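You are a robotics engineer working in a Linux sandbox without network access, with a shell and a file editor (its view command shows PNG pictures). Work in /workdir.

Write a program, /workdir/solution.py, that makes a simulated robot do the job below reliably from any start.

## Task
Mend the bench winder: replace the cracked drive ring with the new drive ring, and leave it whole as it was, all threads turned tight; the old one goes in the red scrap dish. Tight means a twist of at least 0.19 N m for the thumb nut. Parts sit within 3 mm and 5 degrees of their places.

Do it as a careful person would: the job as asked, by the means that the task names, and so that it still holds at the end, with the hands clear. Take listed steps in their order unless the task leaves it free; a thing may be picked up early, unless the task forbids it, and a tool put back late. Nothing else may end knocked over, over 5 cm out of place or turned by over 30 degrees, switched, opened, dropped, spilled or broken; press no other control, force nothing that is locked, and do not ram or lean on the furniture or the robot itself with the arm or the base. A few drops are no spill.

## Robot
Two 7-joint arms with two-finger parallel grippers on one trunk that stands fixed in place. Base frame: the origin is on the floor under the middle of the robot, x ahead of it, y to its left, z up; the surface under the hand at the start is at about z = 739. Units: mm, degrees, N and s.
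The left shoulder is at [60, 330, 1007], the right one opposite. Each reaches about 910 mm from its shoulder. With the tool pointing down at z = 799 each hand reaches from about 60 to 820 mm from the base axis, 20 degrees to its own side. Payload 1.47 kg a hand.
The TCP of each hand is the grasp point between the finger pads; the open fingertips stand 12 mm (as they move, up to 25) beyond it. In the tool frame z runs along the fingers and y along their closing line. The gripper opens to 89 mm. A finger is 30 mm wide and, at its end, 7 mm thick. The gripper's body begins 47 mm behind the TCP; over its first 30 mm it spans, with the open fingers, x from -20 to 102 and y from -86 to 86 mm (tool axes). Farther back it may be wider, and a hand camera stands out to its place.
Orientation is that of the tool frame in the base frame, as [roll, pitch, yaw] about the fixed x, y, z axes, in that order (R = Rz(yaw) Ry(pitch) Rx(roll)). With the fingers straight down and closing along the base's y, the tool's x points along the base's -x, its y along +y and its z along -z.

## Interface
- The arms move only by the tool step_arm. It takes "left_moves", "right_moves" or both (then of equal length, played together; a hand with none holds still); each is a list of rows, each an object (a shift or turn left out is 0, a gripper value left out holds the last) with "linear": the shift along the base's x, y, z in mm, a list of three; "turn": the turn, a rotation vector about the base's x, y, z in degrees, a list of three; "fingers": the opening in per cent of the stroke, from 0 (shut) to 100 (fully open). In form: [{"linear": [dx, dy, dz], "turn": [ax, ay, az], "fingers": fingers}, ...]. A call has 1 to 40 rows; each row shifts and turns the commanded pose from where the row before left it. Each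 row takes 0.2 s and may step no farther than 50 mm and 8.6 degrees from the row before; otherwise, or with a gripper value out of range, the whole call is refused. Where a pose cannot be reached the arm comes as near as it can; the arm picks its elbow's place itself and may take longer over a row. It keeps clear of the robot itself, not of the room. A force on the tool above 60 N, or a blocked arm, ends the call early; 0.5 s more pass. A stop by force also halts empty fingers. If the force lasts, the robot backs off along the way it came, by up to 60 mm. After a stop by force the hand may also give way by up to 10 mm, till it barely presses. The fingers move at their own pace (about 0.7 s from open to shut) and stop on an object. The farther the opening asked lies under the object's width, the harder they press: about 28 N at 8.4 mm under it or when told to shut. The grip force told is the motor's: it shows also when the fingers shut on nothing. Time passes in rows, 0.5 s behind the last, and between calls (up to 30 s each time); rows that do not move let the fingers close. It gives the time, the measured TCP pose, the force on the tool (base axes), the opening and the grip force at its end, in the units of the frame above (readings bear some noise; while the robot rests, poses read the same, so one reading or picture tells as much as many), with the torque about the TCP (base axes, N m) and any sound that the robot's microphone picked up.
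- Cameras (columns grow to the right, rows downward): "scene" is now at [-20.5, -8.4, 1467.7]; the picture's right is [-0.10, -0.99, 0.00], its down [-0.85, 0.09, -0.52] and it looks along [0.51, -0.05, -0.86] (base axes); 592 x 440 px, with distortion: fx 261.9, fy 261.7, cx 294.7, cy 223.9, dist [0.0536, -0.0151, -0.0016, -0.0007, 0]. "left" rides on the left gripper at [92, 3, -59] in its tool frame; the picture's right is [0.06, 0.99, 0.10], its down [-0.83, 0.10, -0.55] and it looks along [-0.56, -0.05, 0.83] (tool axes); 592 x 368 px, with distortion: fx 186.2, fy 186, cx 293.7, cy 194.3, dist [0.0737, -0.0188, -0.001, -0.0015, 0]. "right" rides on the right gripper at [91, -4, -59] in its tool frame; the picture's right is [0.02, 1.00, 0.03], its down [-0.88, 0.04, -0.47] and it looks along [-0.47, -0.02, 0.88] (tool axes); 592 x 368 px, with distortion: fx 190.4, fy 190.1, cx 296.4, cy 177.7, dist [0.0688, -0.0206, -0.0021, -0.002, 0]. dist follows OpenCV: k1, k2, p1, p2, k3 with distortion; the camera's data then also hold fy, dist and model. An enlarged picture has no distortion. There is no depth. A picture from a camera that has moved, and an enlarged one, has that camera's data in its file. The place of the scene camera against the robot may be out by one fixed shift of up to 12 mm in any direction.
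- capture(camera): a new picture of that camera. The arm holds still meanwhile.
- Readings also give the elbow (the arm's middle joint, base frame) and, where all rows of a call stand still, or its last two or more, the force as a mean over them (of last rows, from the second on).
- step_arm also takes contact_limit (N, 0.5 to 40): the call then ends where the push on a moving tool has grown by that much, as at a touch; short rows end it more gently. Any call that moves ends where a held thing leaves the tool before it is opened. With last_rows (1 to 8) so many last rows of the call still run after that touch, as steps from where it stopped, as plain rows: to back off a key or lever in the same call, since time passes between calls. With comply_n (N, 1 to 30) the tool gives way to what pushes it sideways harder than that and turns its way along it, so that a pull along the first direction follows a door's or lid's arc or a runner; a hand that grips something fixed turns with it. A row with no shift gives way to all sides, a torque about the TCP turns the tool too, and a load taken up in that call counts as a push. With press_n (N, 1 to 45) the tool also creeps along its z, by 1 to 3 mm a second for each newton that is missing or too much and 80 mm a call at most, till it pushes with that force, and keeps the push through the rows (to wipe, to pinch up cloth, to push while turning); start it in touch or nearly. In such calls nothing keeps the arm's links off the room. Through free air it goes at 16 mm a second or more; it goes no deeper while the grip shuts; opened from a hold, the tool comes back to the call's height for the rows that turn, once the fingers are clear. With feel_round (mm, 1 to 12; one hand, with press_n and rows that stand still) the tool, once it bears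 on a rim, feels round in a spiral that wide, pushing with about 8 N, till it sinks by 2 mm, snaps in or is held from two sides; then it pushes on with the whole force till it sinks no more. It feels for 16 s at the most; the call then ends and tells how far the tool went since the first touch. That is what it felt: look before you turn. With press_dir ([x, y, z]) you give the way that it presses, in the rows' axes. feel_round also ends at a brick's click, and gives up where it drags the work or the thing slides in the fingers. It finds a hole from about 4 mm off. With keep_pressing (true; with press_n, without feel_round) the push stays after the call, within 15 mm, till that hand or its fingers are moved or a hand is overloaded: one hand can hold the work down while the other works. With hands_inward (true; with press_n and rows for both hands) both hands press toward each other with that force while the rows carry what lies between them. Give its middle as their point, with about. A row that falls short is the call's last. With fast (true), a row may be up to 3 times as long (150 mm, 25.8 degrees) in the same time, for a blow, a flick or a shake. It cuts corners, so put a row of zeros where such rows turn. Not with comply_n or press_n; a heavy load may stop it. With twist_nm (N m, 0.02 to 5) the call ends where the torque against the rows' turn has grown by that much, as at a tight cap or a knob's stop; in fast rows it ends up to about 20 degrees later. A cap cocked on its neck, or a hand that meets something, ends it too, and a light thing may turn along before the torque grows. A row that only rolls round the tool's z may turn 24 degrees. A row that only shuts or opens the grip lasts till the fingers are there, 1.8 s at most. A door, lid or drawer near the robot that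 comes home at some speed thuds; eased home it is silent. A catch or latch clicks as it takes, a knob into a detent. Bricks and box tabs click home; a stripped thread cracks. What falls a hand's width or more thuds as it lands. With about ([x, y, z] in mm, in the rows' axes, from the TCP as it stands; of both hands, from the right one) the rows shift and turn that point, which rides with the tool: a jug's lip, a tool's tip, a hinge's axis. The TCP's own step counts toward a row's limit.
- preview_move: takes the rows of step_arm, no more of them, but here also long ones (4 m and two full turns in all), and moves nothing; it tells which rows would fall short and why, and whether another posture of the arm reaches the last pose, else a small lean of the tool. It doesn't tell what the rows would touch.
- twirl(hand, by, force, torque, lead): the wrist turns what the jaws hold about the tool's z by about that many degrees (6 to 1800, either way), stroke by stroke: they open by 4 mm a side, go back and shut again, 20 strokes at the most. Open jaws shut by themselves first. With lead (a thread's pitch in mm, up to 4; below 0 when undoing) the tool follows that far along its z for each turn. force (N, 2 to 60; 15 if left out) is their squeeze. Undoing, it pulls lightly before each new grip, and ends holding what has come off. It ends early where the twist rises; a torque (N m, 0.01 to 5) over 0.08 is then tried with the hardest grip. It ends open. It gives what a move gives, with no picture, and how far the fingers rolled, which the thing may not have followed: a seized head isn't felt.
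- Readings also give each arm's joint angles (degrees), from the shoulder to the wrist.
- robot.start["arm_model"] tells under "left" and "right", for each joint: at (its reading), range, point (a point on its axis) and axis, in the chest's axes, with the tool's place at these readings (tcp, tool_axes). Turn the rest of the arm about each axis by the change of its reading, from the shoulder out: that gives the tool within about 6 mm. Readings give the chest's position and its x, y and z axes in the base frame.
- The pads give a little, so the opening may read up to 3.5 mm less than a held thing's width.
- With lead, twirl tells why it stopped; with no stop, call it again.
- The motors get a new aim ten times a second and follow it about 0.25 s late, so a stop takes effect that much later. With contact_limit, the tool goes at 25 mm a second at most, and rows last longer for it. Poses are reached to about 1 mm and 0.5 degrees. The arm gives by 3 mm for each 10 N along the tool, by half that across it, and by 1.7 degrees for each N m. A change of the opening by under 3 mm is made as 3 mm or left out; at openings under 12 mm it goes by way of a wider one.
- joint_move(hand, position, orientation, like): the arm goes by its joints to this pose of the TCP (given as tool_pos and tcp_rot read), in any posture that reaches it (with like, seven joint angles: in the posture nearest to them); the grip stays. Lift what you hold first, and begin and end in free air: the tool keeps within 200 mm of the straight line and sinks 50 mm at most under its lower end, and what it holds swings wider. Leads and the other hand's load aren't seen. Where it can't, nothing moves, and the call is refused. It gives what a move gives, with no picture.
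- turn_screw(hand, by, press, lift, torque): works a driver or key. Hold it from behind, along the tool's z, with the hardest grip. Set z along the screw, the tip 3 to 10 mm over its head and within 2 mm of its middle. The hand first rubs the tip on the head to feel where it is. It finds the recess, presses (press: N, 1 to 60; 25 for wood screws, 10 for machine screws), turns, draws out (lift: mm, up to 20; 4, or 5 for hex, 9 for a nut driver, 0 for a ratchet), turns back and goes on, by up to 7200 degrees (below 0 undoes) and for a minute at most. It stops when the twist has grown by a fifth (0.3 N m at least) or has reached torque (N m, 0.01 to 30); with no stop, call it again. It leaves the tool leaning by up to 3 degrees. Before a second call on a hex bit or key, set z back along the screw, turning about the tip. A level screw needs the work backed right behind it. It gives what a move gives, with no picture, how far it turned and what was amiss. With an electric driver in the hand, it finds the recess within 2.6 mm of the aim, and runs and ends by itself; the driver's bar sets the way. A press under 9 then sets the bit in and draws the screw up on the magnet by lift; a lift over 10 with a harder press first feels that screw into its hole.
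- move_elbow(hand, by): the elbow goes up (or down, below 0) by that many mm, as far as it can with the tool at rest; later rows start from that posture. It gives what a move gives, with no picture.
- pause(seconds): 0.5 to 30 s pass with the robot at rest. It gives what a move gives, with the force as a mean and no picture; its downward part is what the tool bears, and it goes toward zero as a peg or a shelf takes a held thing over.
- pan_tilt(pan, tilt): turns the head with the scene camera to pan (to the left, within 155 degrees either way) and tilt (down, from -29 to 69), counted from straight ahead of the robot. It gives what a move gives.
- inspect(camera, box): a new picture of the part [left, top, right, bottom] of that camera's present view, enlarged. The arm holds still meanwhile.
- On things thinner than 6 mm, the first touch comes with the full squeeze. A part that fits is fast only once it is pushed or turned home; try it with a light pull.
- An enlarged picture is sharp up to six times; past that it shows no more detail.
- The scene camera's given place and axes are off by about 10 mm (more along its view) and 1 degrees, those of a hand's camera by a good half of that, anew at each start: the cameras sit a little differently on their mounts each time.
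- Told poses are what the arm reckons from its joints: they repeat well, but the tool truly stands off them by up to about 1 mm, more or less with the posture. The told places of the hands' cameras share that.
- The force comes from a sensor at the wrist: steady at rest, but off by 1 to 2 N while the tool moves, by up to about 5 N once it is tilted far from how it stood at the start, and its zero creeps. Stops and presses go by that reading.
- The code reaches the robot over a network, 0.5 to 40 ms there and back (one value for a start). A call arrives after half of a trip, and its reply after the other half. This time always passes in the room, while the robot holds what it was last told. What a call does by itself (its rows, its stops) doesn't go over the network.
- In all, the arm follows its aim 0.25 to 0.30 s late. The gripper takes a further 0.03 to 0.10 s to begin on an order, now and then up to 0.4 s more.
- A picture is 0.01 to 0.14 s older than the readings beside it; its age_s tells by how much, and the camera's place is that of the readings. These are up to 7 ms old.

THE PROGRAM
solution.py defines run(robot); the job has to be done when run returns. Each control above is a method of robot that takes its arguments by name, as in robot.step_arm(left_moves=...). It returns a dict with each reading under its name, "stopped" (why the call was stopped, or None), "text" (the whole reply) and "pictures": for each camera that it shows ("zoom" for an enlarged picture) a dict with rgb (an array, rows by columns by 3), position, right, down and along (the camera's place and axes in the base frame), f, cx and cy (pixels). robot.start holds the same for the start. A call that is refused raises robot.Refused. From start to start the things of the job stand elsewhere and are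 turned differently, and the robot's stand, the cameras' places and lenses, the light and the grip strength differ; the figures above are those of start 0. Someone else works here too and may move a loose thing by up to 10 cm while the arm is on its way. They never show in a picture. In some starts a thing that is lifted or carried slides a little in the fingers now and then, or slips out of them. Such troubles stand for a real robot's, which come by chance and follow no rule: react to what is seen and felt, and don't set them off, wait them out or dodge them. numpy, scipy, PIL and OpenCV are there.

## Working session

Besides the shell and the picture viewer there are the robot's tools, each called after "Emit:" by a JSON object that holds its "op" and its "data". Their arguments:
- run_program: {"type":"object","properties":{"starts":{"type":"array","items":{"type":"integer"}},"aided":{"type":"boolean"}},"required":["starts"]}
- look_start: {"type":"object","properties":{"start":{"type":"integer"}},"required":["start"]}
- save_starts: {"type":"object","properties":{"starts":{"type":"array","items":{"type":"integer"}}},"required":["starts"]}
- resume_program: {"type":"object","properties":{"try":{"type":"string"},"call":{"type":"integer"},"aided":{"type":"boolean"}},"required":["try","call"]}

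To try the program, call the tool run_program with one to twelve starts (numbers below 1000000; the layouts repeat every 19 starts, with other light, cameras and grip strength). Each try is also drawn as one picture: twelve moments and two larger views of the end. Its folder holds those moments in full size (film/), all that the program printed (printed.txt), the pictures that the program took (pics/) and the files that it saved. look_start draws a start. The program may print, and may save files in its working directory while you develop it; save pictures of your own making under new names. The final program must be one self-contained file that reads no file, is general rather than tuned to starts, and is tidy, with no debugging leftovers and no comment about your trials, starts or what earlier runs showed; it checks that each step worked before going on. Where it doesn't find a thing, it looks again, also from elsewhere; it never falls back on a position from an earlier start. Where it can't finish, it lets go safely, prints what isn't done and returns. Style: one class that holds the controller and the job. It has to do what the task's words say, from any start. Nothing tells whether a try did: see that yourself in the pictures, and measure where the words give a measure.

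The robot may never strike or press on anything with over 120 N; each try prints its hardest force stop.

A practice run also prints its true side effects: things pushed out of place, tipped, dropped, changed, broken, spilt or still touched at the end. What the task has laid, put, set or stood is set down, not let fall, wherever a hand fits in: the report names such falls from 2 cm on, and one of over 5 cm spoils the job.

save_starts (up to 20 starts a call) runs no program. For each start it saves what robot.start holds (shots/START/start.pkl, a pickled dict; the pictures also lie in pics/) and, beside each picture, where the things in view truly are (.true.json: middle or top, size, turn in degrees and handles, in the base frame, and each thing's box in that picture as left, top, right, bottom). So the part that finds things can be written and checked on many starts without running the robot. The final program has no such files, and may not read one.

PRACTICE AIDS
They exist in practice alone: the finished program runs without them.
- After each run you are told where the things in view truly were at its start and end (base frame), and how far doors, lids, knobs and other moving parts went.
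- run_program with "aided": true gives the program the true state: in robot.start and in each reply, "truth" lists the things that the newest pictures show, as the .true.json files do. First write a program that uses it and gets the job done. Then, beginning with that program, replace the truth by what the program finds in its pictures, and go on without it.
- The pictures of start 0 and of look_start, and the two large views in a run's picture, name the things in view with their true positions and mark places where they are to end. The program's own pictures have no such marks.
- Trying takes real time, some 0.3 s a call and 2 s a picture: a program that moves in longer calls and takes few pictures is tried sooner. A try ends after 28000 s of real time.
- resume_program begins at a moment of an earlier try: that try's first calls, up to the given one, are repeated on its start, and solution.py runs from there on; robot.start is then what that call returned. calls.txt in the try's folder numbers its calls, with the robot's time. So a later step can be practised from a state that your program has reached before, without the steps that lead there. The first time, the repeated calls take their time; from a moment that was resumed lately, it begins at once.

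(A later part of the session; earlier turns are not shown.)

```bash
cd /workdir && sed -n 1,420p my/main.py
```

```text
"""Mend the bench winder: swap its cracked drive ring for the new one.

The scene camera finds the winder.  The hand camera is then calibrated on the thumb nut, which also
gives the spindle's axis and the size of the parts.  Every part is looked at before it is gripped,
while it is held and after it is let go; a part that is not where it should be is sought and taken
again.  The tool points down, save to tip over a part that has fallen badly.  Its yaw is 0 with the
hand camera on the robot's side.  Units are mm, degrees, N and N m.
"""
import cv2
import numpy as np
from scipy.ndimage import gaussian_filter1d, map_coordinates, maximum_filter, median_filter
from scipy.optimize import least_squares, minimize
from scipy.spatial import cKDTree
from scipy.spatial.transform import Rotation

# The robot.
SIDE = {"left": 1, "right": -1}
STROKE = 88.8
FINGERTIP = ((0, 27, 42, 56, 70, 89), (24.4, 25.1, 24.1, 22.0, 18.8, 12.3))  # opening: tips beyond the TCP
# The hand's outline from a height over its fingertips on: extent to the camera's side, to the other, past the pads.
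HAND = np.array([(0, 15, 15, 8), (16, 15, 15, 15), (40, 18, 18, 42), (66, 104, 22, 42)])
NEAREST, REACH = 215.0, 704.0  # level distances from the shoulder between which the tool works pointing down
STRETCH = 105.0  # how far past these it gets when tilted by 25 degrees
ELBOW_UP = [-56, -45, 0, 125, 0, 95, -140]  # joint angles of a parked arm from which all its reach is open
LEANS = (-20.0, 58.0)  # how far the hand may lean to and from its camera's side close over the table
TABLE_ROUGHLY = 739.0

# The parts at scale 1.  "seat" is the height of the top face over the table when fitted, "bore" the
# radius of the hole in that face and "rims" the radii of its other circular edges.
NUT, COLLAR, OLD_RING, NEW_RING = "thumb nut", "clamp collar", "cracked drive ring", "new drive ring"
RING = {"width": 42.0, "height": 13.0, "seat": 61.0, "bore": 5.12, "rims": (12.0, 20.0)}
PARTS = {
    NUT: {"width": 27.0, "height": 12.0, "seat": 84.0, "bore": 4.3, "rims": (13.0,)},
    COLLAR: {"width": 28.0, "height": 11.0, "seat": 72.0, "bore": 4.3, "rims": (13.3,)},
    OLD_RING: RING,
    NEW_RING: RING,
}
PITCH = 1.25
TWIST_WANTED, TWIST_ENOUGH = 0.27, 0.21

# The winder at scale 1, from the foot of its spindle: x to its back, y to its left.
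SPINDLE_HEIGHT = 83.3
PLATE_HEIGHT = 36.0
PLATE = (-29.5, 60.0, -107.5, 48.0)  # x from, x to, y from, y to
BODY = (-40.0, 70.0, -118.0, 59.0)
LUGS, LUG_HEIGHT = (3.0, 27.0, -138.0, 79.0), 4.0
POSTS = ((0, 0, 4, 84), (0, 0, 13, 48), (29, 0, 7.5, 62), (43, -91, 3, 84), (43, -50, 8, 56),
         (-12, -85, 4, 54), (15, 69, 5, 7), (15, -128, 5, 7))  # x, y, radius, height
DISH_HEIGHT, DISH_FLOOR = 28.0, 4.0

GLARE = 5.35  # lightness from which a face shows no colour of its own
UP = np.array([0.0, 0.0, 1.0])
LEVEL = np.eye(3)[:2]


def turned(vectors, yaw):
    """Vectors (2 or 3 long) turned about the vertical."""
    vectors = np.asarray(vectors, float)
    n = vectors.shape[-1]
    return vectors @ Rotation.from_euler("z", yaw, degrees=True).as_matrix()[:n, :n].T


def wrapped(angle, period=360.0):
    return (angle + period / 2) % period - period / 2


def attitude(yaw, lean):
    """The hand's turn from pointing down at yaw 0; a lean about the closing line raises its camera."""
    return Rotation.from_euler("yz", [lean, yaw], degrees=True)


def tool_rotation(yaw, lean):
    return attitude(yaw, lean) * Rotation.from_euler("xyz", [180, 0, 180], degrees=True)


def fingertip(opening):
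    return float(np.interp(opening, *FINGERTIP))


def box_distance(points, box):
    """Signed level distance of points from a box given as x from, x to, y from, y to."""
    x = np.maximum(box[0] - points[..., 0], points[..., 0] - box[1])
    y = np.maximum(box[2] - points[..., 1], points[..., 1] - box[3])
    return np.hypot(np.maximum(x, 0), np.maximum(y, 0)) + np.minimum(np.maximum(x, y), 0)


def circle(radius, count=90):
    angles = np.arange(count) * 2 * np.pi / count
    return radius * np.c_[np.cos(angles), np.sin(angles)]


def outline(box, count=50):
    """Points along the four sides of a box: first the two sides across x, then those across y."""
    xs, ys = np.linspace(*box[:2], count), np.linspace(*box[2:], count)
    return np.vstack([np.c_[np.full(count, x), ys] for x in box[:2]]
                     + [np.c_[xs, np.full(count, y)] for y in box[2:]])


def camera_axes(view):
    return np.array([view["right"], view["down"], view["along"]], float)


def project(view, points):
    """Picture column and row of base-frame points."""
    local = (np.asarray(points, float) - view["position"]) @ camera_axes(view).T
    depth = np.maximum(local[..., 2], 1e-3)
    x, y = np.clip(local[..., 0] / depth, -9, 9), np.clip(local[..., 1] / depth, -9, 9)
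    if view.get("dist") is not None:
        k1, k2, p1, p2, k3 = view["dist"]
        r2 = np.minimum(x * x + y * y, 3.2)
        k = 1 + r2 * (k1 + r2 * (k2 + r2 * k3))
        x, y = (x * k + 2 * p1 * x * y + p2 * (r2 + 2 * x * x),
                y * k + 2 * p2 * x * y + p1 * (r2 + 2 * y * y))
    return view["cx"] + view["f"] * x, view["cy"] + view.get("fy", view["f"]) * y


def in_view(view, points):
    u, v = project(view, points)
    rows, columns = view["rgb"].shape[:2]
    return (u > 1) & (u < columns - 1) & (v > 1) & (v < rows - 1)


def sample(view, points):
    """The picture's colours at a two-dimensional array of base-frame points."""
    u, v = project(view, points)
    colours = cv2.remap(view["rgb"].astype(np.float32), np.float32(u - 0.5), np.float32(v - 0.5),
                        cv2.INTER_CUBIC, borderMode=cv2.BORDER_REPLICATE)
    return np.maximum(colours, 0)


def plan(view, centre, half, cell):
    """The picture redrawn from above on the level plane through centre, and its grid of points."""
    steps = np.arange(-half, half + cell / 2, cell)
    grid = np.zeros((len(steps), len(steps), 3)) + centre
    grid[..., 0] += steps[:, None]
    grid[..., 1] += steps[None, :]
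    return sample(view, grid), grid


def tones(colours):
    """Lightness, redness and yellowness as logarithms: their differences survive a colour cast."""
    r, g, b = np.moveaxis(np.log(np.asarray(colours, np.float32) + 6), -1, 0)
    return np.stack([(r + g + b) / 3, r - g, (r + g) / 2 - b], -1)


def median_tone(view, points):
    return np.median(tones(sample(view, points)).reshape(-1, 3), 0)


def squared_gradient(image, blur):
    """Colour gradient as a complex square, so that an edge counts the same whichever side is lighter."""
    logs = np.log(cv2.GaussianBlur(image, (0, 0), blur) + 25)
    gradient = (cv2.Sobel(logs, cv2.CV_32F, 0, 1) + 1j * cv2.Sobel(logs, cv2.CV_32F, 1, 0)) / 8
    return (gradient * gradient).sum(2)


def edge_field(image, blur=0.8):
    square = squared_gradient(image, blur)
    return square / (np.abs(square) + (0.028 / blur) ** 2)


def circle_score(field, radius):
    """For each cell, how much of a circle of this radius (in cells) round it runs along edges."""
    steps = np.arange(-int(radius + 4), int(radius + 4) + 1)
    z = steps[:, None] + 1j * steps[None, :]
    weight = np.exp(-0.5 * (np.abs(z) - radius) ** 2)
    kernel = weight / weight.sum() * np.exp(2j * np.angle(z))
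    return sum(cv2.filter2D(np.float32(take(field)), -1, np.float32(take(kernel)),
                            borderType=cv2.BORDER_CONSTANT) for take in (np.real, np.imag))


def find_circles(view, centre, radii, reach, scales, cell):
    """Places within reach where level concentric circles show, best first: (score, centre, scale)."""
    image, grid = plan(view, centre, reach + max(radii) * max(scales) + 2, cell)
    field = edge_field(image) * in_view(view, grid)
    scores = np.array([np.mean([circle_score(field, r * s / cell) for r in radii], 0) for s in scales])
    best = scores.max(0) * (np.linalg.norm(grid - centre, axis=2) <= reach)
    peaks = np.argwhere((best == maximum_filter(best, int(16 / cell))) & (best > 0.1))
    found = [(float(best[i, j]), grid[i, j], scales[scores[:, i, j].argmax()]) for i, j in peaks]
    return sorted(found, key=lambda item: -item[0])[:25]


def rim_points(view, centre, radius, span, plane=LEVEL):
    """Points of a round edge: on each spoke the first clear step met from radius + span on."""
    spokes = circle(1.0) @ plane
    radii = radius + np.linspace(span, -span, 61)
    cell = abs(span) / 30
    strip = gaussian_filter1d(sample(view, centre + spokes[:, None] * radii[None, :, None]), 0.7, 0, mode="wrap")
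    slope = np.linalg.norm(gaussian_filter1d(strip, 0.08 / cell, 1, order=1, mode="nearest"), axis=2) / cell
    inner = slope[:, 1:-1]
    peaks = (inner >= slope[:, :-2]) & (inner > slope[:, 2:])
    peaks &= inner > np.maximum(0.4 * slope.max(1, keepdims=True), 20)
    return (centre + spokes * radii[peaks.argmax(1) + 1, None])[peaks.any(1)]


def fit_rim(view, centre, radius, span):
    """A level round edge, exactly: centre, radius and the share of it that is seen."""
    share = 0.0
    for width in (span, 0.6 * span):
        points = rim_points(view, centre, radius, width)[:, :2]
        if len(points) < 20:
            return centre, radius, 0.0
        fit = least_squares(lambda x: np.linalg.norm(points - x[:2], axis=1) - x[2],
                            [*centre[:2], radius], loss="cauchy", f_scale=0.08)
        if np.abs(fit.x - [*centre[:2], radius]).max() > 1.5:
            return centre, radius, 0.0
        centre, radius = np.r_[fit.x[:2], centre[2]], fit.x[2]
        share = (np.abs(fit.fun) < 0.2).sum() / 90
    return centre, radius, share


def mouth_radius(view, centre, scale):
    """Radius at scale 1 at which a level face ends toward its hole, be it in a sharp edge or a chamfer."""
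    radii = np.arange(6.4, 3.4, -0.05)
    points = centre + (circle(scale) @ LEVEL)[:, None] * radii[None, :, None]
    strip = np.log(sample(view, points) @ [0.3, 0.59, 0.11] + 10)
    differs = np.abs(strip - np.median(strip[:, :12], 1)[:, None]) > 0.1
    differs[:, -1] = True
    return float(np.median(radii[differs.argmax(1)]))


def levelled(view, centre, normal):
    """The view in axes turned about centre so that normal points up, and that turn."""
    turn = Rotation.align_vectors([UP], [normal])[0]
    right, down, along = turn.apply(camera_axes(view))
    return dict(view, position=centre + turn.apply(view["position"] - centre),
                right=right, down=down, along=along), turn


def facing(view, centre, normal):
    """Cosine of the angle at which a view meets a face."""
    way = view["position"] - centre
    return way @ normal / np.linalg.norm(way)


def disc_score(views, fields, centre, normal, radii, height):
    """How well the circles on both faces of a disc lie along edges, in the views that see them."""
    across = np.cross(normal, [0.8, 0.48, -0.36])
    across /= np.linalg.norm(across)
    spokes = circle(1.0, 60) @ [across, np.cross(normal, across)]
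    scores, weights = [], []
    for view, field in zip(views, fields):
        cosine = facing(view, centre, normal)
        points = centre + np.sign(cosine) * height / 2 * normal + radii[:, None, None] * spokes
        u, v = project(view, points)
        next_u, next_v = project(view, points + 0.1 * np.cross(normal, spokes))
        edges = map_coordinates(field, [v - 0.5, u - 0.5], order=1)
        scores.append(-(edges * np.exp(-2j * np.arctan2(next_u - u, next_v - v))).real.mean())
        weights.append(cosine ** 2 + 1e-6)
    return np.average(scores, weights=weights)


def find_disc(views, guess, radii, height):
    """The best pose of a disc that lies anyhow near a guess: score, centre and a face's normal."""
    normals = [attitude(yaw, tilt).apply(UP) for tilt in np.linspace(0, 90, 8)
               for yaw in np.linspace(0, 360, 1 + int(27 * np.sin(np.radians(tilt))), endpoint=False)]
    coarse, fine = ([edge_field(np.float32(view["rgb"]), blur) for view in views] for blur in (3.0, 1.2))
    poses = []
    for view in views:
        faces = []
        for normal in (normal for normal in normals if facing(view, guess, normal) > 0.4):
            level, turn = levelled(view, guess, normal)
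            for score, point, scale in find_circles(level, guess, radii, 28, (0.9, 0.96, 1.03, 1.1), 0.8)[:2]:
                faces.append((score, (guess + turn.inv().apply(point - guess) - view["position"]) / scale, normal))
        for _, ray, normal in sorted(faces, key=lambda face: -face[0])[:8]:
            centres = view["position"] + np.linspace(0.92, 1.08, 33)[:, None] * ray - height / 2 * normal
            scores = [disc_score(views, coarse, centre, normal, radii, height) for centre in centres]
            poses.append((max(scores), np.r_[centres[np.argmax(scores)], 15 * normal]))

    def refined(x):
        for fields, step in ((coarse, 1.2), (fine, 0.4)):
            fit = minimize(lambda x: -disc_score(views, fields, x[:3], x[3:] / np.linalg.norm(x[3:]), radii, height),
                           x, method="Nelder-Mead",
                           options={"initial_simplex": x + step * np.eye(7, 6), "maxfev": 250})
            x = fit.x
        return -fit.fun, x[:3], x[3:] / np.linalg.norm(x[3:])

    poses = [refined(x) for _, x in sorted(poses, key=lambda pose: -pose[0])[:4]]
    return max(poses, key=lambda pose: pose[0], default=(0.0, guess, UP))


def at_height(view, points, z):
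    """Where the camera's rays through points are at height z."""
    rays = points - view["position"]
    return view["position"] + rays * (z - view["position"][2]) / rays[..., 2:]


def rectangles(mask, grid):
    """The blobs of a plan's mask, largest first: (centre, long side, short side, heading of the short side)."""
    found = []
    contours = cv2.findContours(np.uint8(mask), cv2.RETR_EXTERNAL, cv2.CHAIN_APPROX_NONE)[0]
    for contour in sorted(contours, key=cv2.contourArea, reverse=True)[:8]:
        centre, (a, b), angle = cv2.minAreaRect(np.float32(grid[contour[:, 0, 1], contour[:, 0, 0], :2]))
        found.append((np.array(centre), max(a, b), min(a, b), wrapped(angle + (90 if a > b else 0), 180)))
    return found


class WinderMender:
    """Controller and job.  RuntimeError: a step cannot be done.  InterruptedError: a held part was lost."""

    def __init__(self, robot):
        self.robot = robot
        self.reading = robot.start
        self.hand = self.worker = "left"  # the hand in use, and the one that works at the spindle
        self.arms = {hand: self.describe_arm(hand) for hand in SIDE}
        self.table = TABLE_ROUGHLY
        self.scale = 1.0
        self.spindle = None  # x and y of its axis
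        self.heading = 0.0  # of the winder
        self.scene_shift = np.zeros(3)  # correction of the scene camera's place
        self.dish = None  # centre, long side, short side, heading
        self.bench = None  # a scene view from before the work, and the point in its middle
        self.clutter = None  # level points that are not bare table
        self.places = {}  # part: the point half its height over its middle, where it was last seen
        self.normals = {part: UP for part in PARTS}  # part: the way that its top face looks
        self.held = None  # the part in the fingers
        self.hold = np.zeros(3)  # centre of its top face from the TCP, at yaw 0
        self.fallen = set()  # parts that left the fingers before they were set down
        self.tumbled = set()  # parts that may have turned over at some time
        self.missed = []  # yaw and shift of the grips that failed since a part was last moved

    # ------------------------------------------------------------------ arms

    def describe_arm(self, hand):
        """What is tracked for one arm: its commanded pose, its shoulder and its camera's mount."""
        start = self.robot.start
        position = np.array(start[hand + "_tool_pos"], float)
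        rotation = Rotation.from_euler("xyz", start[hand + "_tcp_rot"], degrees=True)
        picture = start["pictures"][hand]
        return {
            "aim": position,
            "rotation": rotation,
            "yaw": wrapped(start[hand + "_tcp_rot"][2] - 180),
            "lean": 0.0,
            "shoulder": (np.add(start["chest position"], start["arm_model"][hand]["point"][0]))[:2],
            "lens": picture,
            "mount": rotation.inv().apply(picture["position"] - position),
            "mount axes": rotation.inv().apply(camera_axes(picture)),
            "mount error": np.zeros(6),
            "calibrated": False,
        }

    @property
    def arm(self):
        return self.arms[self.hand]

    @property
    def aim(self):
        return self.arm["aim"]

    @property
    def yaw(self):
        return self.arm["yaw"]

    def read(self, name):
        return np.array(self.reading[f"{self.hand}_{name}"], float)

    def rotation(self):
        return Rotation.from_euler("xyz", self.read("tcp_rot"), degrees=True)

    def step(self, rows, **options):
        self.reading = self.robot.step_arm(**{self.hand + "_moves": rows}, **options)
        return self.reading["stopped"]

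    def fingers(self, opening):
        self.step([{"fingers": float(np.clip(100 * opening / STROKE, 0, 100))}])

    def reaches(self, point, hand=None, spare=0.0):
        distance = np.linalg.norm(point[:2] - self.arms[hand or self.hand]["shoulder"])
        return NEAREST + spare <= distance <= REACH - spare

    def reach_tilt(self, point):
        """The tilt, as a rotation vector, that the tool needs at a point outside its plain reach."""
        x, y = point[:2] - self.arm["shoulder"]
        distance = np.hypot(x, y)
        excess = distance - np.clip(distance, NEAREST, REACH - 0.3 * max(0.0, point[2] - 870))
        return 25 * np.clip(excess / STRETCH, -0.6, 1) * np.array([y, -x, 0]) / distance

    def middle_yaw(self, point):
        """The yaw at which the last joint is mid-range over a point: the camera faces the shoulder."""
        x, y = point[:2] - self.arm["shoulder"]
        return np.degrees(np.arctan2(y, x)) + 180 * SIDE[self.hand]

    def easy_yaw(self, point):
        """The yaw nearest to 0 that the wrist allows over a point."""
        middle = self.middle_yaw(point)
        return float(np.clip(0.0, middle - 155, middle + 155))

    def plan_rows(self, xy, z, yaw, lean, pace, spin, pivot, eased):
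        """Rows from the commanded pose to a new one, and the position and rotation at which they end."""
        first_yaw, first_lean, position, rotation = (self.arm[key] for key in ("yaw", "lean", "aim", "rotation"))
        pivot = np.zeros(3) if pivot is None else np.r_[pivot[:2], 0.0]
        origin = position + turned(pivot, first_yaw)
        goal = np.r_[origin[:2] if xy is None else xy[:2], origin[2] if z is None else z]
        first_tilt = (rotation * tool_rotation(first_yaw, first_lean).inv()).as_rotvec(degrees=True)
        tilting = self.reach_tilt(goal) - first_tilt
        rolling = spin > 8 and np.linalg.norm(tilting) < 5
        turn = np.hypot(yaw - first_yaw, lean - first_lean) + np.linalg.norm(tilting)
        count = max(np.linalg.norm(goal - origin) / pace, turn / (spin if rolling else min(spin, 8)))
        count = int(np.clip(np.ceil(count), 1, 36))
        strides = [0.33, 0.67] + [1.0] * (count - 1) + [0.67, 0.33] if eased and count > 2 else [1.0] * count
        rows = []
        for share in np.cumsum([0.0] + strides if rolling else strides) / sum(strides):
            row_yaw = first_yaw + share * (yaw - first_yaw)
            row_position = origin + share * (goal - origin) - turned(pivot, row_yaw)
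            row_rotation = (Rotation.from_rotvec(first_tilt + (1 if rolling else share) * tilting, degrees=True)
                            * tool_rotation(row_yaw, first_lean + share * (lean - first_lean)))
            rows.append({"linear": (row_position - position).tolist(),
                         "turn": (row_rotation * rotation.inv()).as_rotvec(degrees=True).tolist()})
            position, rotation = row_position, row_rotation
        return rows, position, rotation

    def move(self, xy=None, z=None, yaw=None, opening=None, lean=None, pace=30.0, spin=8.0, pivot=None,
             free=True, **options):
        """One straight move of the TCP, or of a pivot (an offset at yaw 0) that rides with it.

        Rows are relative to the commanded pose, which is not reported.  It is tracked here and, after
        moves that end in free air, drawn toward the readings.  Returns whether the move ran to its end.
        """
        yaw, lean = self.yaw if yaw is None else yaw, self.arm["lean"] if lean is None else lean
```

```bash
cd /workdir && sed -n 420,900p my/main.py
```

```text
        yaw, lean = self.yaw if yaw is None else yaw, self.arm["lean"] if lean is None else lean
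        if abs(yaw - self.yaw) > 280:
            self.move(yaw=(self.yaw + yaw) / 2)
        rows, position, rotation = self.plan_rows(xy, z, yaw, lean, pace, spin, pivot, not options)
        if opening is not None:
            rows[0]["fingers"] = min(100.0, 100 * opening / STROKE)
        if free and not options:
            rows.append({"linear": [0, 0, 0]})
        stopped = self.step(rows, **options)

        measured, (_, pitch, heading) = self.read("tool_pos"), self.read("tcp_rot")
        short = "out of reach" in self.reading["text"]
        if short or "feel_round" in options or (stopped and "contact_limit" not in options):
            position, rotation, halfway = measured, self.rotation(), (self.yaw + yaw) / 2
            yaw = halfway + wrapped(heading - 180 - halfway)
            lean = lean if lean == self.arm["lean"] else -pitch
        elif stopped:
            way = position - self.aim
            position = self.aim + way * ((measured - self.aim) @ way) / max(way @ way, 1e-6)
        elif "press_n" in options:
            position = np.r_[position[:2], measured[2]]
        elif free:
            position = position + 0.3 * (measured - position)
            rotation = Rotation.from_rotvec(0.3 * (self.rotation() * rotation.inv()).as_rotvec()) * rotation
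        self.arm.update(aim=position, rotation=rotation, yaw=yaw, lean=lean)
        if self.held and not self.grips(self.held):
            self.fallen.add(self.held)
            self.tumbled.add(self.held)
            self.normals[self.held] = UP
            raise InterruptedError(f"the {self.let_go()} slipped out of the fingers")
        return not stopped and not short

    def creep(self, z, limit, pace=2.0):
        """Go up or down slowly till the push has grown by limit.  Returns whether nothing was met."""
        return self.move(z=z, pace=pace, free=False, contact_limit=limit)

    @property
    def travel_height(self):
        """TCP height at which a held part clears everything on the winder."""
        return self.table + SPINDLE_HEIGHT * self.scale + 50

    def rise(self):
        """Go up clear of the work, and point down there."""
        if self.aim[2] < self.travel_height - 5:
            self.move(z=self.travel_height, pace=20)
        if self.arm["lean"]:
            self.move(lean=0.0)

    def travel(self, xy, yaw=None, z=None, opening=None, stretch=STRETCH):
        """Rise clear of the work, then go over a point, but no farther than stretch beyond the plain reach."""
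        out = xy[:2] - self.arm["shoulder"]
        xy = self.arm["shoulder"] + out * min(1.0, (REACH + stretch) / np.linalg.norm(out))
        self.rise()
        return self.move(xy, self.travel_height if z is None else z, self.easy_yaw(xy) if yaw is None else yaw,
                         opening, pace=25 if self.held else 40)

    def park(self):
        """Take the hand out to its own side, clear of the work, of the other arm and of the scene view."""
        side = SIDE[self.hand]
        self.rise()
        spot = self.arm["shoulder"] + [170, 250 * side]
        self.move(spot, self.table + 330, self.middle_yaw(spot) - 140 * side, pace=45)

    def ready_arm(self, hand):
        """Unwind the wrist, park the arm and bring its elbow up."""
        self.hand = hand
        by_joint = self.middle_yaw(self.aim) + SIDE[hand] * self.read("joint angles")[6]
        self.arm["yaw"] = by_joint + wrapped(self.yaw - by_joint)
        if abs(self.yaw) > 180:
            self.move(yaw=self.middle_yaw(self.aim), spin=20)
        self.park()
        try:
            self.reading = self.robot.joint_move(hand=hand, position=self.aim.tolist(), like=ELBOW_UP,
                                                 orientation=[180, 0, float(wrapped(180 + self.yaw))])
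        except self.robot.Refused as refusal:
            print(f"The {hand} arm keeps its posture: {refusal}")

    def use(self, hand, part):
        """Change hands; a hand that has not worked yet is calibrated on a part that lies on the table."""
        if hand != self.hand:
            self.park()
            self.hand = hand
        if not self.arm["calibrated"]:
            self.calibrate_on_part(part)

    def other_hand(self):
        return "right" if self.hand == "left" else "left"

    # --------------------------------------------------------------- cameras

    def corrected(self, picture, error=None):
        """A hand camera's picture with the camera where the calibration says it is."""
        error = self.arm["mount error"] if error is None else error
        axes = camera_axes(picture)
        right, down, along = Rotation.from_rotvec(error[3:], degrees=True).as_matrix() @ axes
        return dict(picture, position=picture["position"] + error[:3] @ axes, right=right, down=down, along=along)

    def enlarge(self, camera, view, point, radius):
        """An enlarged picture of what lies within radius of a point, given the camera's present view."""
        rows, columns = view["rgb"].shape[:2]
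        u, v = project(view, point + circle(radius, 16) @ LEVEL)
        u, v = np.clip(u, 0, columns), np.clip(v, 0, rows)
        share = np.clip(max(np.ptp(u) / columns, np.ptp(v) / rows), 1 / 6, 0.9)
        width, height = share * columns, share * rows
        left = np.clip((u.min() + u.max() - width) / 2, 0, columns - width)
        top = np.clip((v.min() + v.max() - height) / 2, 0, rows - height)
        box = [int(left), int(top), int(left + width), int(top + height)]
        return self.robot.inspect(camera=camera, box=box)["pictures"]["zoom"]

    def hand_picture(self, point, radius):
        rotation = self.rotation()
        right, down, along = rotation.apply(self.arm["mount axes"])
        present = dict(self.arm["lens"], right=right, down=down, along=along,
                       position=self.read("tool_pos") + rotation.apply(self.arm["mount"]))
        return self.enlarge(self.hand, self.corrected(present), point, radius)

    def hand_view(self, point, radius):
        return self.corrected(self.hand_picture(point, radius))

    def scene_view(self, point, radius):
        """Turn the head to a point and take an enlarged picture of what lies round it."""
        x, y, z = point - self.robot.start["pictures"]["scene"]["position"]
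        self.reading = self.robot.pan_tilt(pan=float(np.degrees(np.arctan2(y, x))),
                                           tilt=float(min(68.0, np.degrees(np.arctan2(-z, np.hypot(x, y))))))
        whole = self.robot.capture(camera="scene")["pictures"]["scene"]
        picture = self.enlarge("scene", whole, point, radius)
        return dict(picture, position=picture["position"] + self.scene_shift)

    def see_face(self, view, part, guess, reach, spread=0.05):
        """A part's level face near a guess: centre and scale on the guess's plane, and whether it is the top.

        The undersides of nut and collar are known by the chamfer that widens the hole.
        """
        bore, rim = PARTS[part]["bore"], PARTS[part]["rims"][0]
        scales = self.scale * (1 + np.linspace(-spread, spread, 1 + 2 * int(np.ceil(spread / 0.025))))
        for score, centre, scale in find_circles(view, guess, (bore, rim), reach, scales,
                                                 0.25 if reach < 20 else 0.35)[:3]:
            inner, outer = fit_rim(view, centre, bore * scale, 1.0), fit_rim(view, centre, rim * scale, -1.0)
            if score < 0.3 or outer[2] < 0.4:
                continue
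            centre, scale = outer[0], outer[1] / rim
            bored = inner[2] > 0.4 and np.linalg.norm(inner[0] - centre) < 0.9
            if PARTS[part] is RING:
                if bored:
                    return centre, scale, True
            elif part in self.tumbled and (1.13 < mouth_radius(view, centre, scale) / bore < 1.3
                                           or (bored and 1.04 < inner[1] / scale / bore < 1.2)):
                return centre, scale, False
            elif bored:
                return inner[0], inner[1] / bore, True
        return None

    def fit_camera(self, sightings, point, height_doubt):
        """Fit the camera's mount error and the one point that all sightings show; gives point, scale, misses."""
        rays = [camera_axes(view) @ (centre - view["position"]) for _, view, centre, _ in sightings]

        def offsets(x):
            views = [self.corrected(sighting[0], x[:6]) for sighting in sightings]
            return [camera_axes(view) @ (x[6:] - view["position"]) for view in views]

        def misses(x):
            return np.array([np.cross(a, b) / np.linalg.norm(b) for a, b in zip(offsets(x), rays)])

        x = least_squares(lambda x: np.r_[misses(x).ravel() / 0.25, x[:3] / 5, x[3:6] / 0.6,
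                                          (x[8] - point[2]) / height_doubt],
                          np.r_[self.arm["mount error"], point], loss="soft_l1", f_scale=2.0).x
        self.arm["mount error"] = x[:6]
        scale = np.median([sighting[3] * np.linalg.norm(a) / np.linalg.norm(b)
                           for sighting, a, b in zip(sightings, offsets(x), rays)])
        return x[6:], float(scale), np.linalg.norm(misses(x), axis=1)

    def sight(self, sightings, part, point, pose, reach, spread):
        """Add a sighting of a part from a pose: turn from the middle yaw, shift inward and across, height."""
        turn, inward, across, height = pose
        middle = self.middle_yaw(point)
        self.move(point[:2] + turned([inward, across], middle), point[2] + height, middle + SIDE[self.hand] * turn)
        picture = self.hand_picture(point, reach + 18)
        view = self.corrected(picture)
        face = self.see_face(view, part, point, reach, spread)
        if face:
            sightings.append((picture, view, *face[:2]))
        return face is not None

    def calibrate_on_nut(self, guess):
        """Look at the nut from all round and touch it: gives the camera's mount, the axis and the scale."""
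        sightings = []
        self.arm["mount error"] = np.zeros(6)
        if not any(self.sight(sightings, NUT, guess, pose, 45, 0.2)
                   for pose in ((-145, 45, 0, 120), (-110, 30, 30, 100))):
            return False
        point = self.fit_camera(sightings, guess, 10.0)[0]
        for pose in ((-145, 30, 55, 70), (-145, 30, -55, 70), (-60, 0, 0, 60)):
            self.sight(sightings, NUT, point, pose, 18, 0.2)
            point = self.fit_camera(sightings, point, 10.0)[0]
        if len(sightings) < 3:
            return False
        self.move(point, point[2] + fingertip(0) + 36, opening=0)
        self.fingers(0)
        if self.creep(point[2] + fingertip(0) - 22, 3.0):
            return False
        point[2] = self.read("tool_pos")[2] - fingertip(0)
        self.move(z=self.aim[2] + 8)
        self.fingers(64)
        for turn in (-135, -45, 45, 135):
            point, self.scale, _ = self.fit_camera(sightings, point, 0.05)
            self.sight(sightings, NUT, point, (turn, 0, 0, 24), 8, 0.08)
        point, self.scale, misses = self.fit_camera(sightings, point, 0.05)
        self.move(z=point[2] + 50)
        self.move(yaw=self.easy_yaw(point), spin=22)
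        if (misses < 1.2).sum() < 6:
            return False
        self.arm["calibrated"] = True
        self.spindle, self.table = point[:2], point[2] - PARTS[NUT]["seat"] * self.scale
        return True

    def calibrate_on_part(self, part):
        """Calibrate the second hand's camera on a part that lies on the table."""
        for _ in range(3):
            sightings, point = [], self.places[part]
            self.arm["mount error"] = np.zeros(6)
            height = self.travel_height - point[2]
            for pose in ((-150, 0, 0, height + 40), (-150, 20, 70, height), (-150, 20, -70, height),
                         (-60, 0, 0, height), (30, 0, 0, height), (30, 70, 0, height)):
                self.sight(sightings, part, point, pose, 25, 0.1)
            if len(sightings) >= 5:
                point, _, misses = self.fit_camera(sightings, point, 0.05)
                if misses.max() < 1.5:
                    self.places[part], self.arm["calibrated"] = point, True
                    return
            self.arm["mount error"] = np.zeros(6)
            self.places[part] = next((guess for view, middle in self.views_round(point)
                                      for guess in self.candidates(view, part, middle)), point)
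        raise RuntimeError(f"the {self.hand} camera could not be calibrated")

    # ------------------------------------------------------------- the bench

    def size(self, part, name):
        return PARTS[part][name] * self.scale

    def seat(self, part):
        return np.r_[self.spindle, self.table + self.size(part, "seat")]

    def from_winder(self, points):
        return self.spindle + self.scale * turned(points, self.heading)

    def winder_distance(self, points, box):
        return self.scale * box_distance(turned(points[..., :2] - self.spindle, -self.heading) / self.scale, box)

    def dish_box(self):
        _, long, short, _ = self.dish
        return -short / 2, short / 2, -long / 2, long / 2

    def dish_distance(self, points):
        return box_distance(turned(points[..., :2] - self.dish[0], -self.dish[3]), self.dish_box())

    def on_spindle(self, point):
        return np.linalg.norm(point[:2] - self.spindle) < 3

    def find_winder(self):
        """Find the winder by its green plate and the nut on it, and calibrate the nearer hand there."""
        for x, y in ((520, 40), (520, -250), (520, 300)):
            middle = np.array([x, y, self.table + PLATE_HEIGHT])
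            view = self.scene_view(middle, 330)
            image, grid = plan(view, middle, 400, 2.0)
            seen = in_view(view, grid)
            redness = tones(cv2.GaussianBlur(image, (0, 0), 1.0))[..., 1]
            tried = []
            for depth in (0.3, 0.2, 0.42, 0.12):
                green = np.uint8(seen & (redness < np.median(redness[seen]) - depth))
                green = cv2.morphologyEx(green, cv2.MORPH_OPEN, np.ones((2, 2)))
                plates = [r for r in rectangles(green, grid) if 125 < r[1] < 185 and 68 < r[2] < 112]
                for centre, _, _, heading in sorted(plates, key=lambda plate: plate[0][0]):
                    if any(np.linalg.norm(centre - other) < 20 for other in tried):
                        continue
                    tried.append(centre)
                    if self.try_winder(view, centre, heading):
                        return
        raise RuntimeError("the winder's thumb nut was not found")

    def try_winder(self, view, centre, heading):
        """Check a green plate of the scene view with a hand camera."""
        top = np.r_[centre, self.table + PARTS[NUT]["seat"]]
        image, grid = plan(view, top, 70, 1.0)
        yellowness = cv2.GaussianBlur(tones(image)[..., 2], (0, 0), 7.0)
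        if yellowness.max() < np.median(yellowness) + 0.3:
            return False
        guess = grid.reshape(-1, 3)[yellowness.argmax()]
        for _, face, _ in find_circles(view, guess, (4.0, 13.2), 10, (0.93, 1.0, 1.07), 0.7)[:1]:
            guess = face
        self.hand = min(SIDE, key=lambda hand: max(np.linalg.norm(guess[:2] - self.arms[hand]["shoulder"]),
                                                   REACH - 30))
        middle = np.r_[guess[:2], self.table]
        bench = self.scene_view(middle, 330)
        if not self.calibrate_on_nut(guess):
            self.scale = 1.0
            self.park()
            return False
        nut = self.seat(NUT)
        self.scene_shift = nut - at_height(view, guess, nut[2])
        self.bench = dict(bench, position=bench["position"] + self.scene_shift), middle
        self.heading = heading if turned(guess[:2] - centre, -heading)[1] > 0 else heading + 180
        self.places = {part: self.seat(part) for part in (NUT, COLLAR, OLD_RING)}
        return True

    def map_bench(self):
        """Note all that is not the bare table round the winder."""
        view = self.bench[0]
        image, grid = plan(view, np.r_[self.spindle, self.table], 380, 2.0)
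        roughness = np.where(in_view(view, grid), np.abs(squared_gradient(image, 1.2)), np.inf)
        disc = cv2.getStructuringElement(cv2.MORPH_ELLIPSE, (17, 17))
        band = (np.abs(self.winder_distance(grid, BODY) - 45) < 20) & (grid[..., 0] < self.spindle[0])
        for grain in (0.07, 0.1, 0.14):
            patches = cv2.connectedComponents(cv2.erode(np.uint8(roughness < grain ** 2), disc, borderValue=0))[1]
            beside = patches[band & (patches > 0)]
            if len(beside) > 0.4 * band.sum():
                break
        bare = np.isin(patches, np.flatnonzero(np.bincount(beside) > 0.1 * len(beside)))
        self.clutter = grid[cv2.dilate(np.uint8(bare), disc) == 0][:, :2]

    def walled_off(self, point):
        """Whether a point lies deep in what stands behind the winder."""
        covered = cKDTree(self.clutter).query(point[:2] + circle(40, 24))[0] < 3
        return point[0] > self.spindle[0] + 100 and covered.all()

    def room(self, points, but):
        """Level distance from points to the table's edge or to the nearest thing on it, save one part."""
        edges = np.vstack([self.clutter] + [edge[:, :2] for edge in self.obstacles(but)])
        return np.minimum(cKDTree(edges).query(points)[0], self.dish_distance(points))

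    def spots(self, hands, spare):
        """A grid of points beside and before the winder that these hands reach."""
        steps = np.arange(-280.0, 281.0, 5.0)
        spots = np.stack(np.meshgrid(steps[steps < 20], steps), -1).reshape(-1, 2) + self.spindle
        return spots[[all(self.reaches(spot, hand, spare) for hand in hands) for spot in spots]]

    def see_dish(self, view, near, reach):
        """Note the red dish if the view shows it whole: what is red both at its rim's and its foot's height."""
        red = True
        for height in (0.0, DISH_HEIGHT):
            image, grid = plan(view, np.r_[near[:2], self.table + height], reach, 1.5)
            seen = in_view(view, grid)
            if not seen.any():
                return False
            redness = tones(cv2.GaussianBlur(image, (0, 0), 1.0))[..., 1]
            usual = np.median(redness[seen])
            most = cv2.blur(np.where(seen, redness, usual), (30, 30)).max()
            mask = np.uint8(seen & (redness > usual + max(0.25, 0.45 * (most - usual))))
            mask = cv2.morphologyEx(mask, cv2.MORPH_OPEN, np.ones((3, 3)))
            border = cv2.dilate(np.uint8(~seen), np.ones((3, 3)))
            filled = np.zeros_like(mask)
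            for contour in cv2.findContours(mask, cv2.RETR_EXTERNAL, cv2.CHAIN_APPROX_NONE)[0]:
                if border[contour[:, 0, 1], contour[:, 0, 0]].sum() < 15:
                    cv2.fillConvexPoly(filled, cv2.convexHull(contour), 1)
            red = red & (filled > 0)
        for found in rectangles(red, grid):
            if 85 < found[1] < 145 and 65 < found[2] < 120:
                self.dish = found
                return True
        return False

    def views_round(self, point):
        """Wide views for a search, with the middle of each: over and round a point, from behind, by the head."""
        stands = [(point[:2] + shift, None)
                  for shift in ((0, 0), (-110, 0), (0, 170), (0, -170), (-170, 170), (-170, -170))]
        stands.insert(3, (self.spindle + [30, 0], self.middle_yaw(self.spindle)))
        for xy, yaw in stands:
            self.travel(xy, yaw, self.travel_height + (0 if self.held else 50), stretch=0)
            middle = np.r_[xy, self.table]
            yield self.hand_view(middle, 150), middle
        if not self.held:
            self.park()
            for shift in ((0, 0), (0, 300), (0, -300), (-200, 0)):
                middle = np.r_[self.spindle + shift, self.table]
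                yield self.scene_view(middle, 200), middle

    def find_dish(self):
        near = self.dish[0] if self.dish else self.from_winder([-30, -200])
        if not any(self.see_dish(view, middle, 260) for view, middle in self.views_round(near)):
            raise RuntimeError("the red scrap dish was not found")

    def looks_like(self, view, part, centre):
        """Whether a level face suits this part: it is in no other part's place, and of steel or brass as it should."""
        if any(np.linalg.norm(centre - place) < 10 for name, place in self.places.items() if name != part):
            return False
        face, ground = (median_tone(view, centre + self.scale * radii[:, None, None] * circle(1.0) @ LEVEL)
                        for radii in (np.linspace(7, 10.5, 5), np.linspace(27, 36, 5)))
        yellow = min(ground[2], np.median(tones(view["rgb"][::8, ::8])[..., 2])) + 0.42
        if PARTS[part] is RING:
            return face[2] > yellow or face[0] > GLARE
        rim = circle(self.size(part, "width") / 2) @ LEVEL
        near = rim[np.argsort(rim @ (centre - view["position"]))[:25]]
        depths = self.size(part, "height") * np.array([0.3, 0.5, 0.7])
        side = median_tone(view, centre + near - depths[:, None, None] * UP)
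        return (max(face[2], side[2]) > yellow) == (part == NUT)

    def cracked(self, view, centre):
        """Whether thin dark lines cross the tyre of a ring seen from near."""
        band = np.array([centre + circle(r * self.scale, 360) @ LEVEL for r in np.linspace(15.5, 18.5, 5)])
        lightness = tones(sample(view, band))[..., 0]
        return np.percentile(median_filter(lightness, (1, 21), mode="wrap") - lightness, 96) > 0.16

    def floor_at(self, point):
        """Height of what a loose part at this point would lie on."""
        if self.winder_distance(point, BODY) < 0:
            return self.table + PLATE_HEIGHT * self.scale
        return self.table + (DISH_FLOOR if self.dish and self.dish_distance(point) < 0 else 0.0)

    def candidates(self, view, part, middle):
        """Where a wide view seems to show a part lying, best first."""
        shape, found = PARTS[part], []
        others = [place[:2] for name, place in self.places.items() if name != part]
        taken = np.array(others + [self.from_winder(post[:2]) for post in POSTS])
        for centre, floor, reach in ((middle[:2], 0.0, 260), (self.from_winder([15, -30]), PLATE_HEIGHT, 110)):
            z = self.table + (floor + shape["height"]) * self.scale
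            for score, point, _ in find_circles(view, np.r_[centre, z], (shape["bore"] - 0.4, *shape["rims"]),
                                                reach, self.scale * np.array([0.98, 1.03]), 0.8):
                if (score > 0.35 and abs(self.floor_at(point) + self.size(part, "height") - z) < 8
                        and np.linalg.norm(taken - point[:2], axis=1).min() > 14
                        and self.looks_like(view, part, point)):
                    found.append((score, at_height(view, point, self.floor_at(point) + self.size(part, "height"))))
        return [point for _, point in sorted(found, key=lambda item: -item[0])[:2]]

    def changes(self, part):
        """Places where the bench differs from its first picture and no other part is known to be."""
        before, middle = self.bench
        self.park()
        now, half = self.scene_view(middle, 330), self.size(part, "height") / 2
        (first, grid), (second, _) = (plan(view, np.r_[self.spindle, self.table], 380, 1.5) for view in (before, now))
        change = np.subtract(*(tones(cv2.GaussianBlur(image, (0, 0), 1.5)) for image in (second, first)))
        change = np.linalg.norm(change - np.median(change, (0, 1)), axis=2) > 0.25
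        change &= in_view(before, grid) & in_view(now, grid)
        known = [(name, place) for name, place in self.places.items() if name != part]
        for name, place in known + [(name, self.seat(name)) for name in (NUT, COLLAR, OLD_RING)]:
            for centre in (place, place - self.size(name, "height") * UP):
                radius = np.linalg.norm(at_height(now, grid, centre[2]) - centre, axis=2)
                change &= radius > self.size(name, "width") / 2 + 2 + 0.045 * np.linalg.norm(place[:2] - self.spindle)
        share = cv2.GaussianBlur(np.float32(change), (0, 0), 6)
        guesses = []
        for point in grid[(share == maximum_filter(share, 21)) & (share > 0.2)]:
            raised = at_height(now, point, self.table + PLATE_HEIGHT * self.scale + half)
            on_winder = self.winder_distance(raised, BODY) < 0
            guesses.append((raised if on_winder else at_height(now, point, self.table + half)) + half * UP)
        return sorted(guesses, key=lambda guess: np.linalg.norm(guess - self.places[part]))[:6]

    def see_on_spindle(self, part):
        """Place and normal of a part if it is on the spindle, at whatever height."""
        seat, rim, cell, half = self.seat(part), PARTS[part]["rims"][0] * self.scale, 0.25, 60.0
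        view = self.hand_view(seat + 6 * UP, 32)
        image, grid = plan(view, seat, half, cell)
        field, spokes = edge_field(image) * in_view(view, grid), circle(1.0)

        def score(rise):
            points = at_height(view, seat + rise * UP + rim * spokes @ LEVEL, seat[2])
            i, j = np.clip(np.rint((points - seat + half)[:, :2] / cell), 0, len(field) - 1).astype(int).T
            return (field[i, j] * (spokes @ [1, -1j]) ** 2).real.mean()

        highest = (SPINDLE_HEIGHT + PARTS[part]["height"] - PARTS[part]["seat"]) * self.scale + 1
        rise = max(np.arange(-3.0, highest, 0.25), key=score)
        centre, radius, share = fit_rim(view, seat + rise * UP, rim, -1.0)
        ray = centre - view["position"]
        stretch = (self.spindle - view["position"][:2]) @ ray[:2] / (ray[:2] @ ray[:2])
        point = view["position"] + stretch * ray
        if share > 0.45 and abs(radius * stretch / rim - 1) < 0.045 and self.on_spindle(point):
            return np.r_[self.spindle, point[2]], UP
        return None

    def see_lying(self, part, guess, reach):
        """Place and normal of a part if it lies flat near a guess, on either face."""
        view = self.hand_view(guess, reach + 24)
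        face = self.see_face(view, part, guess, reach)
        if face is None or abs(face[1] / self.scale - 1) > 0.05:
            return None
        top, _, upright = face
        expected = part in self.places and np.linalg.norm(top - self.places[part]) < 6
        if expected or (self.looks_like(view, part, top)
                        and (PARTS[part] is not RING or self.cracked(view, top) == (part == OLD_RING))):
            return top, UP if upright else -UP
        return None

    def look_down(self, part, guess):
        """Go over a guess; place and normal of the part if it is level there."""
```

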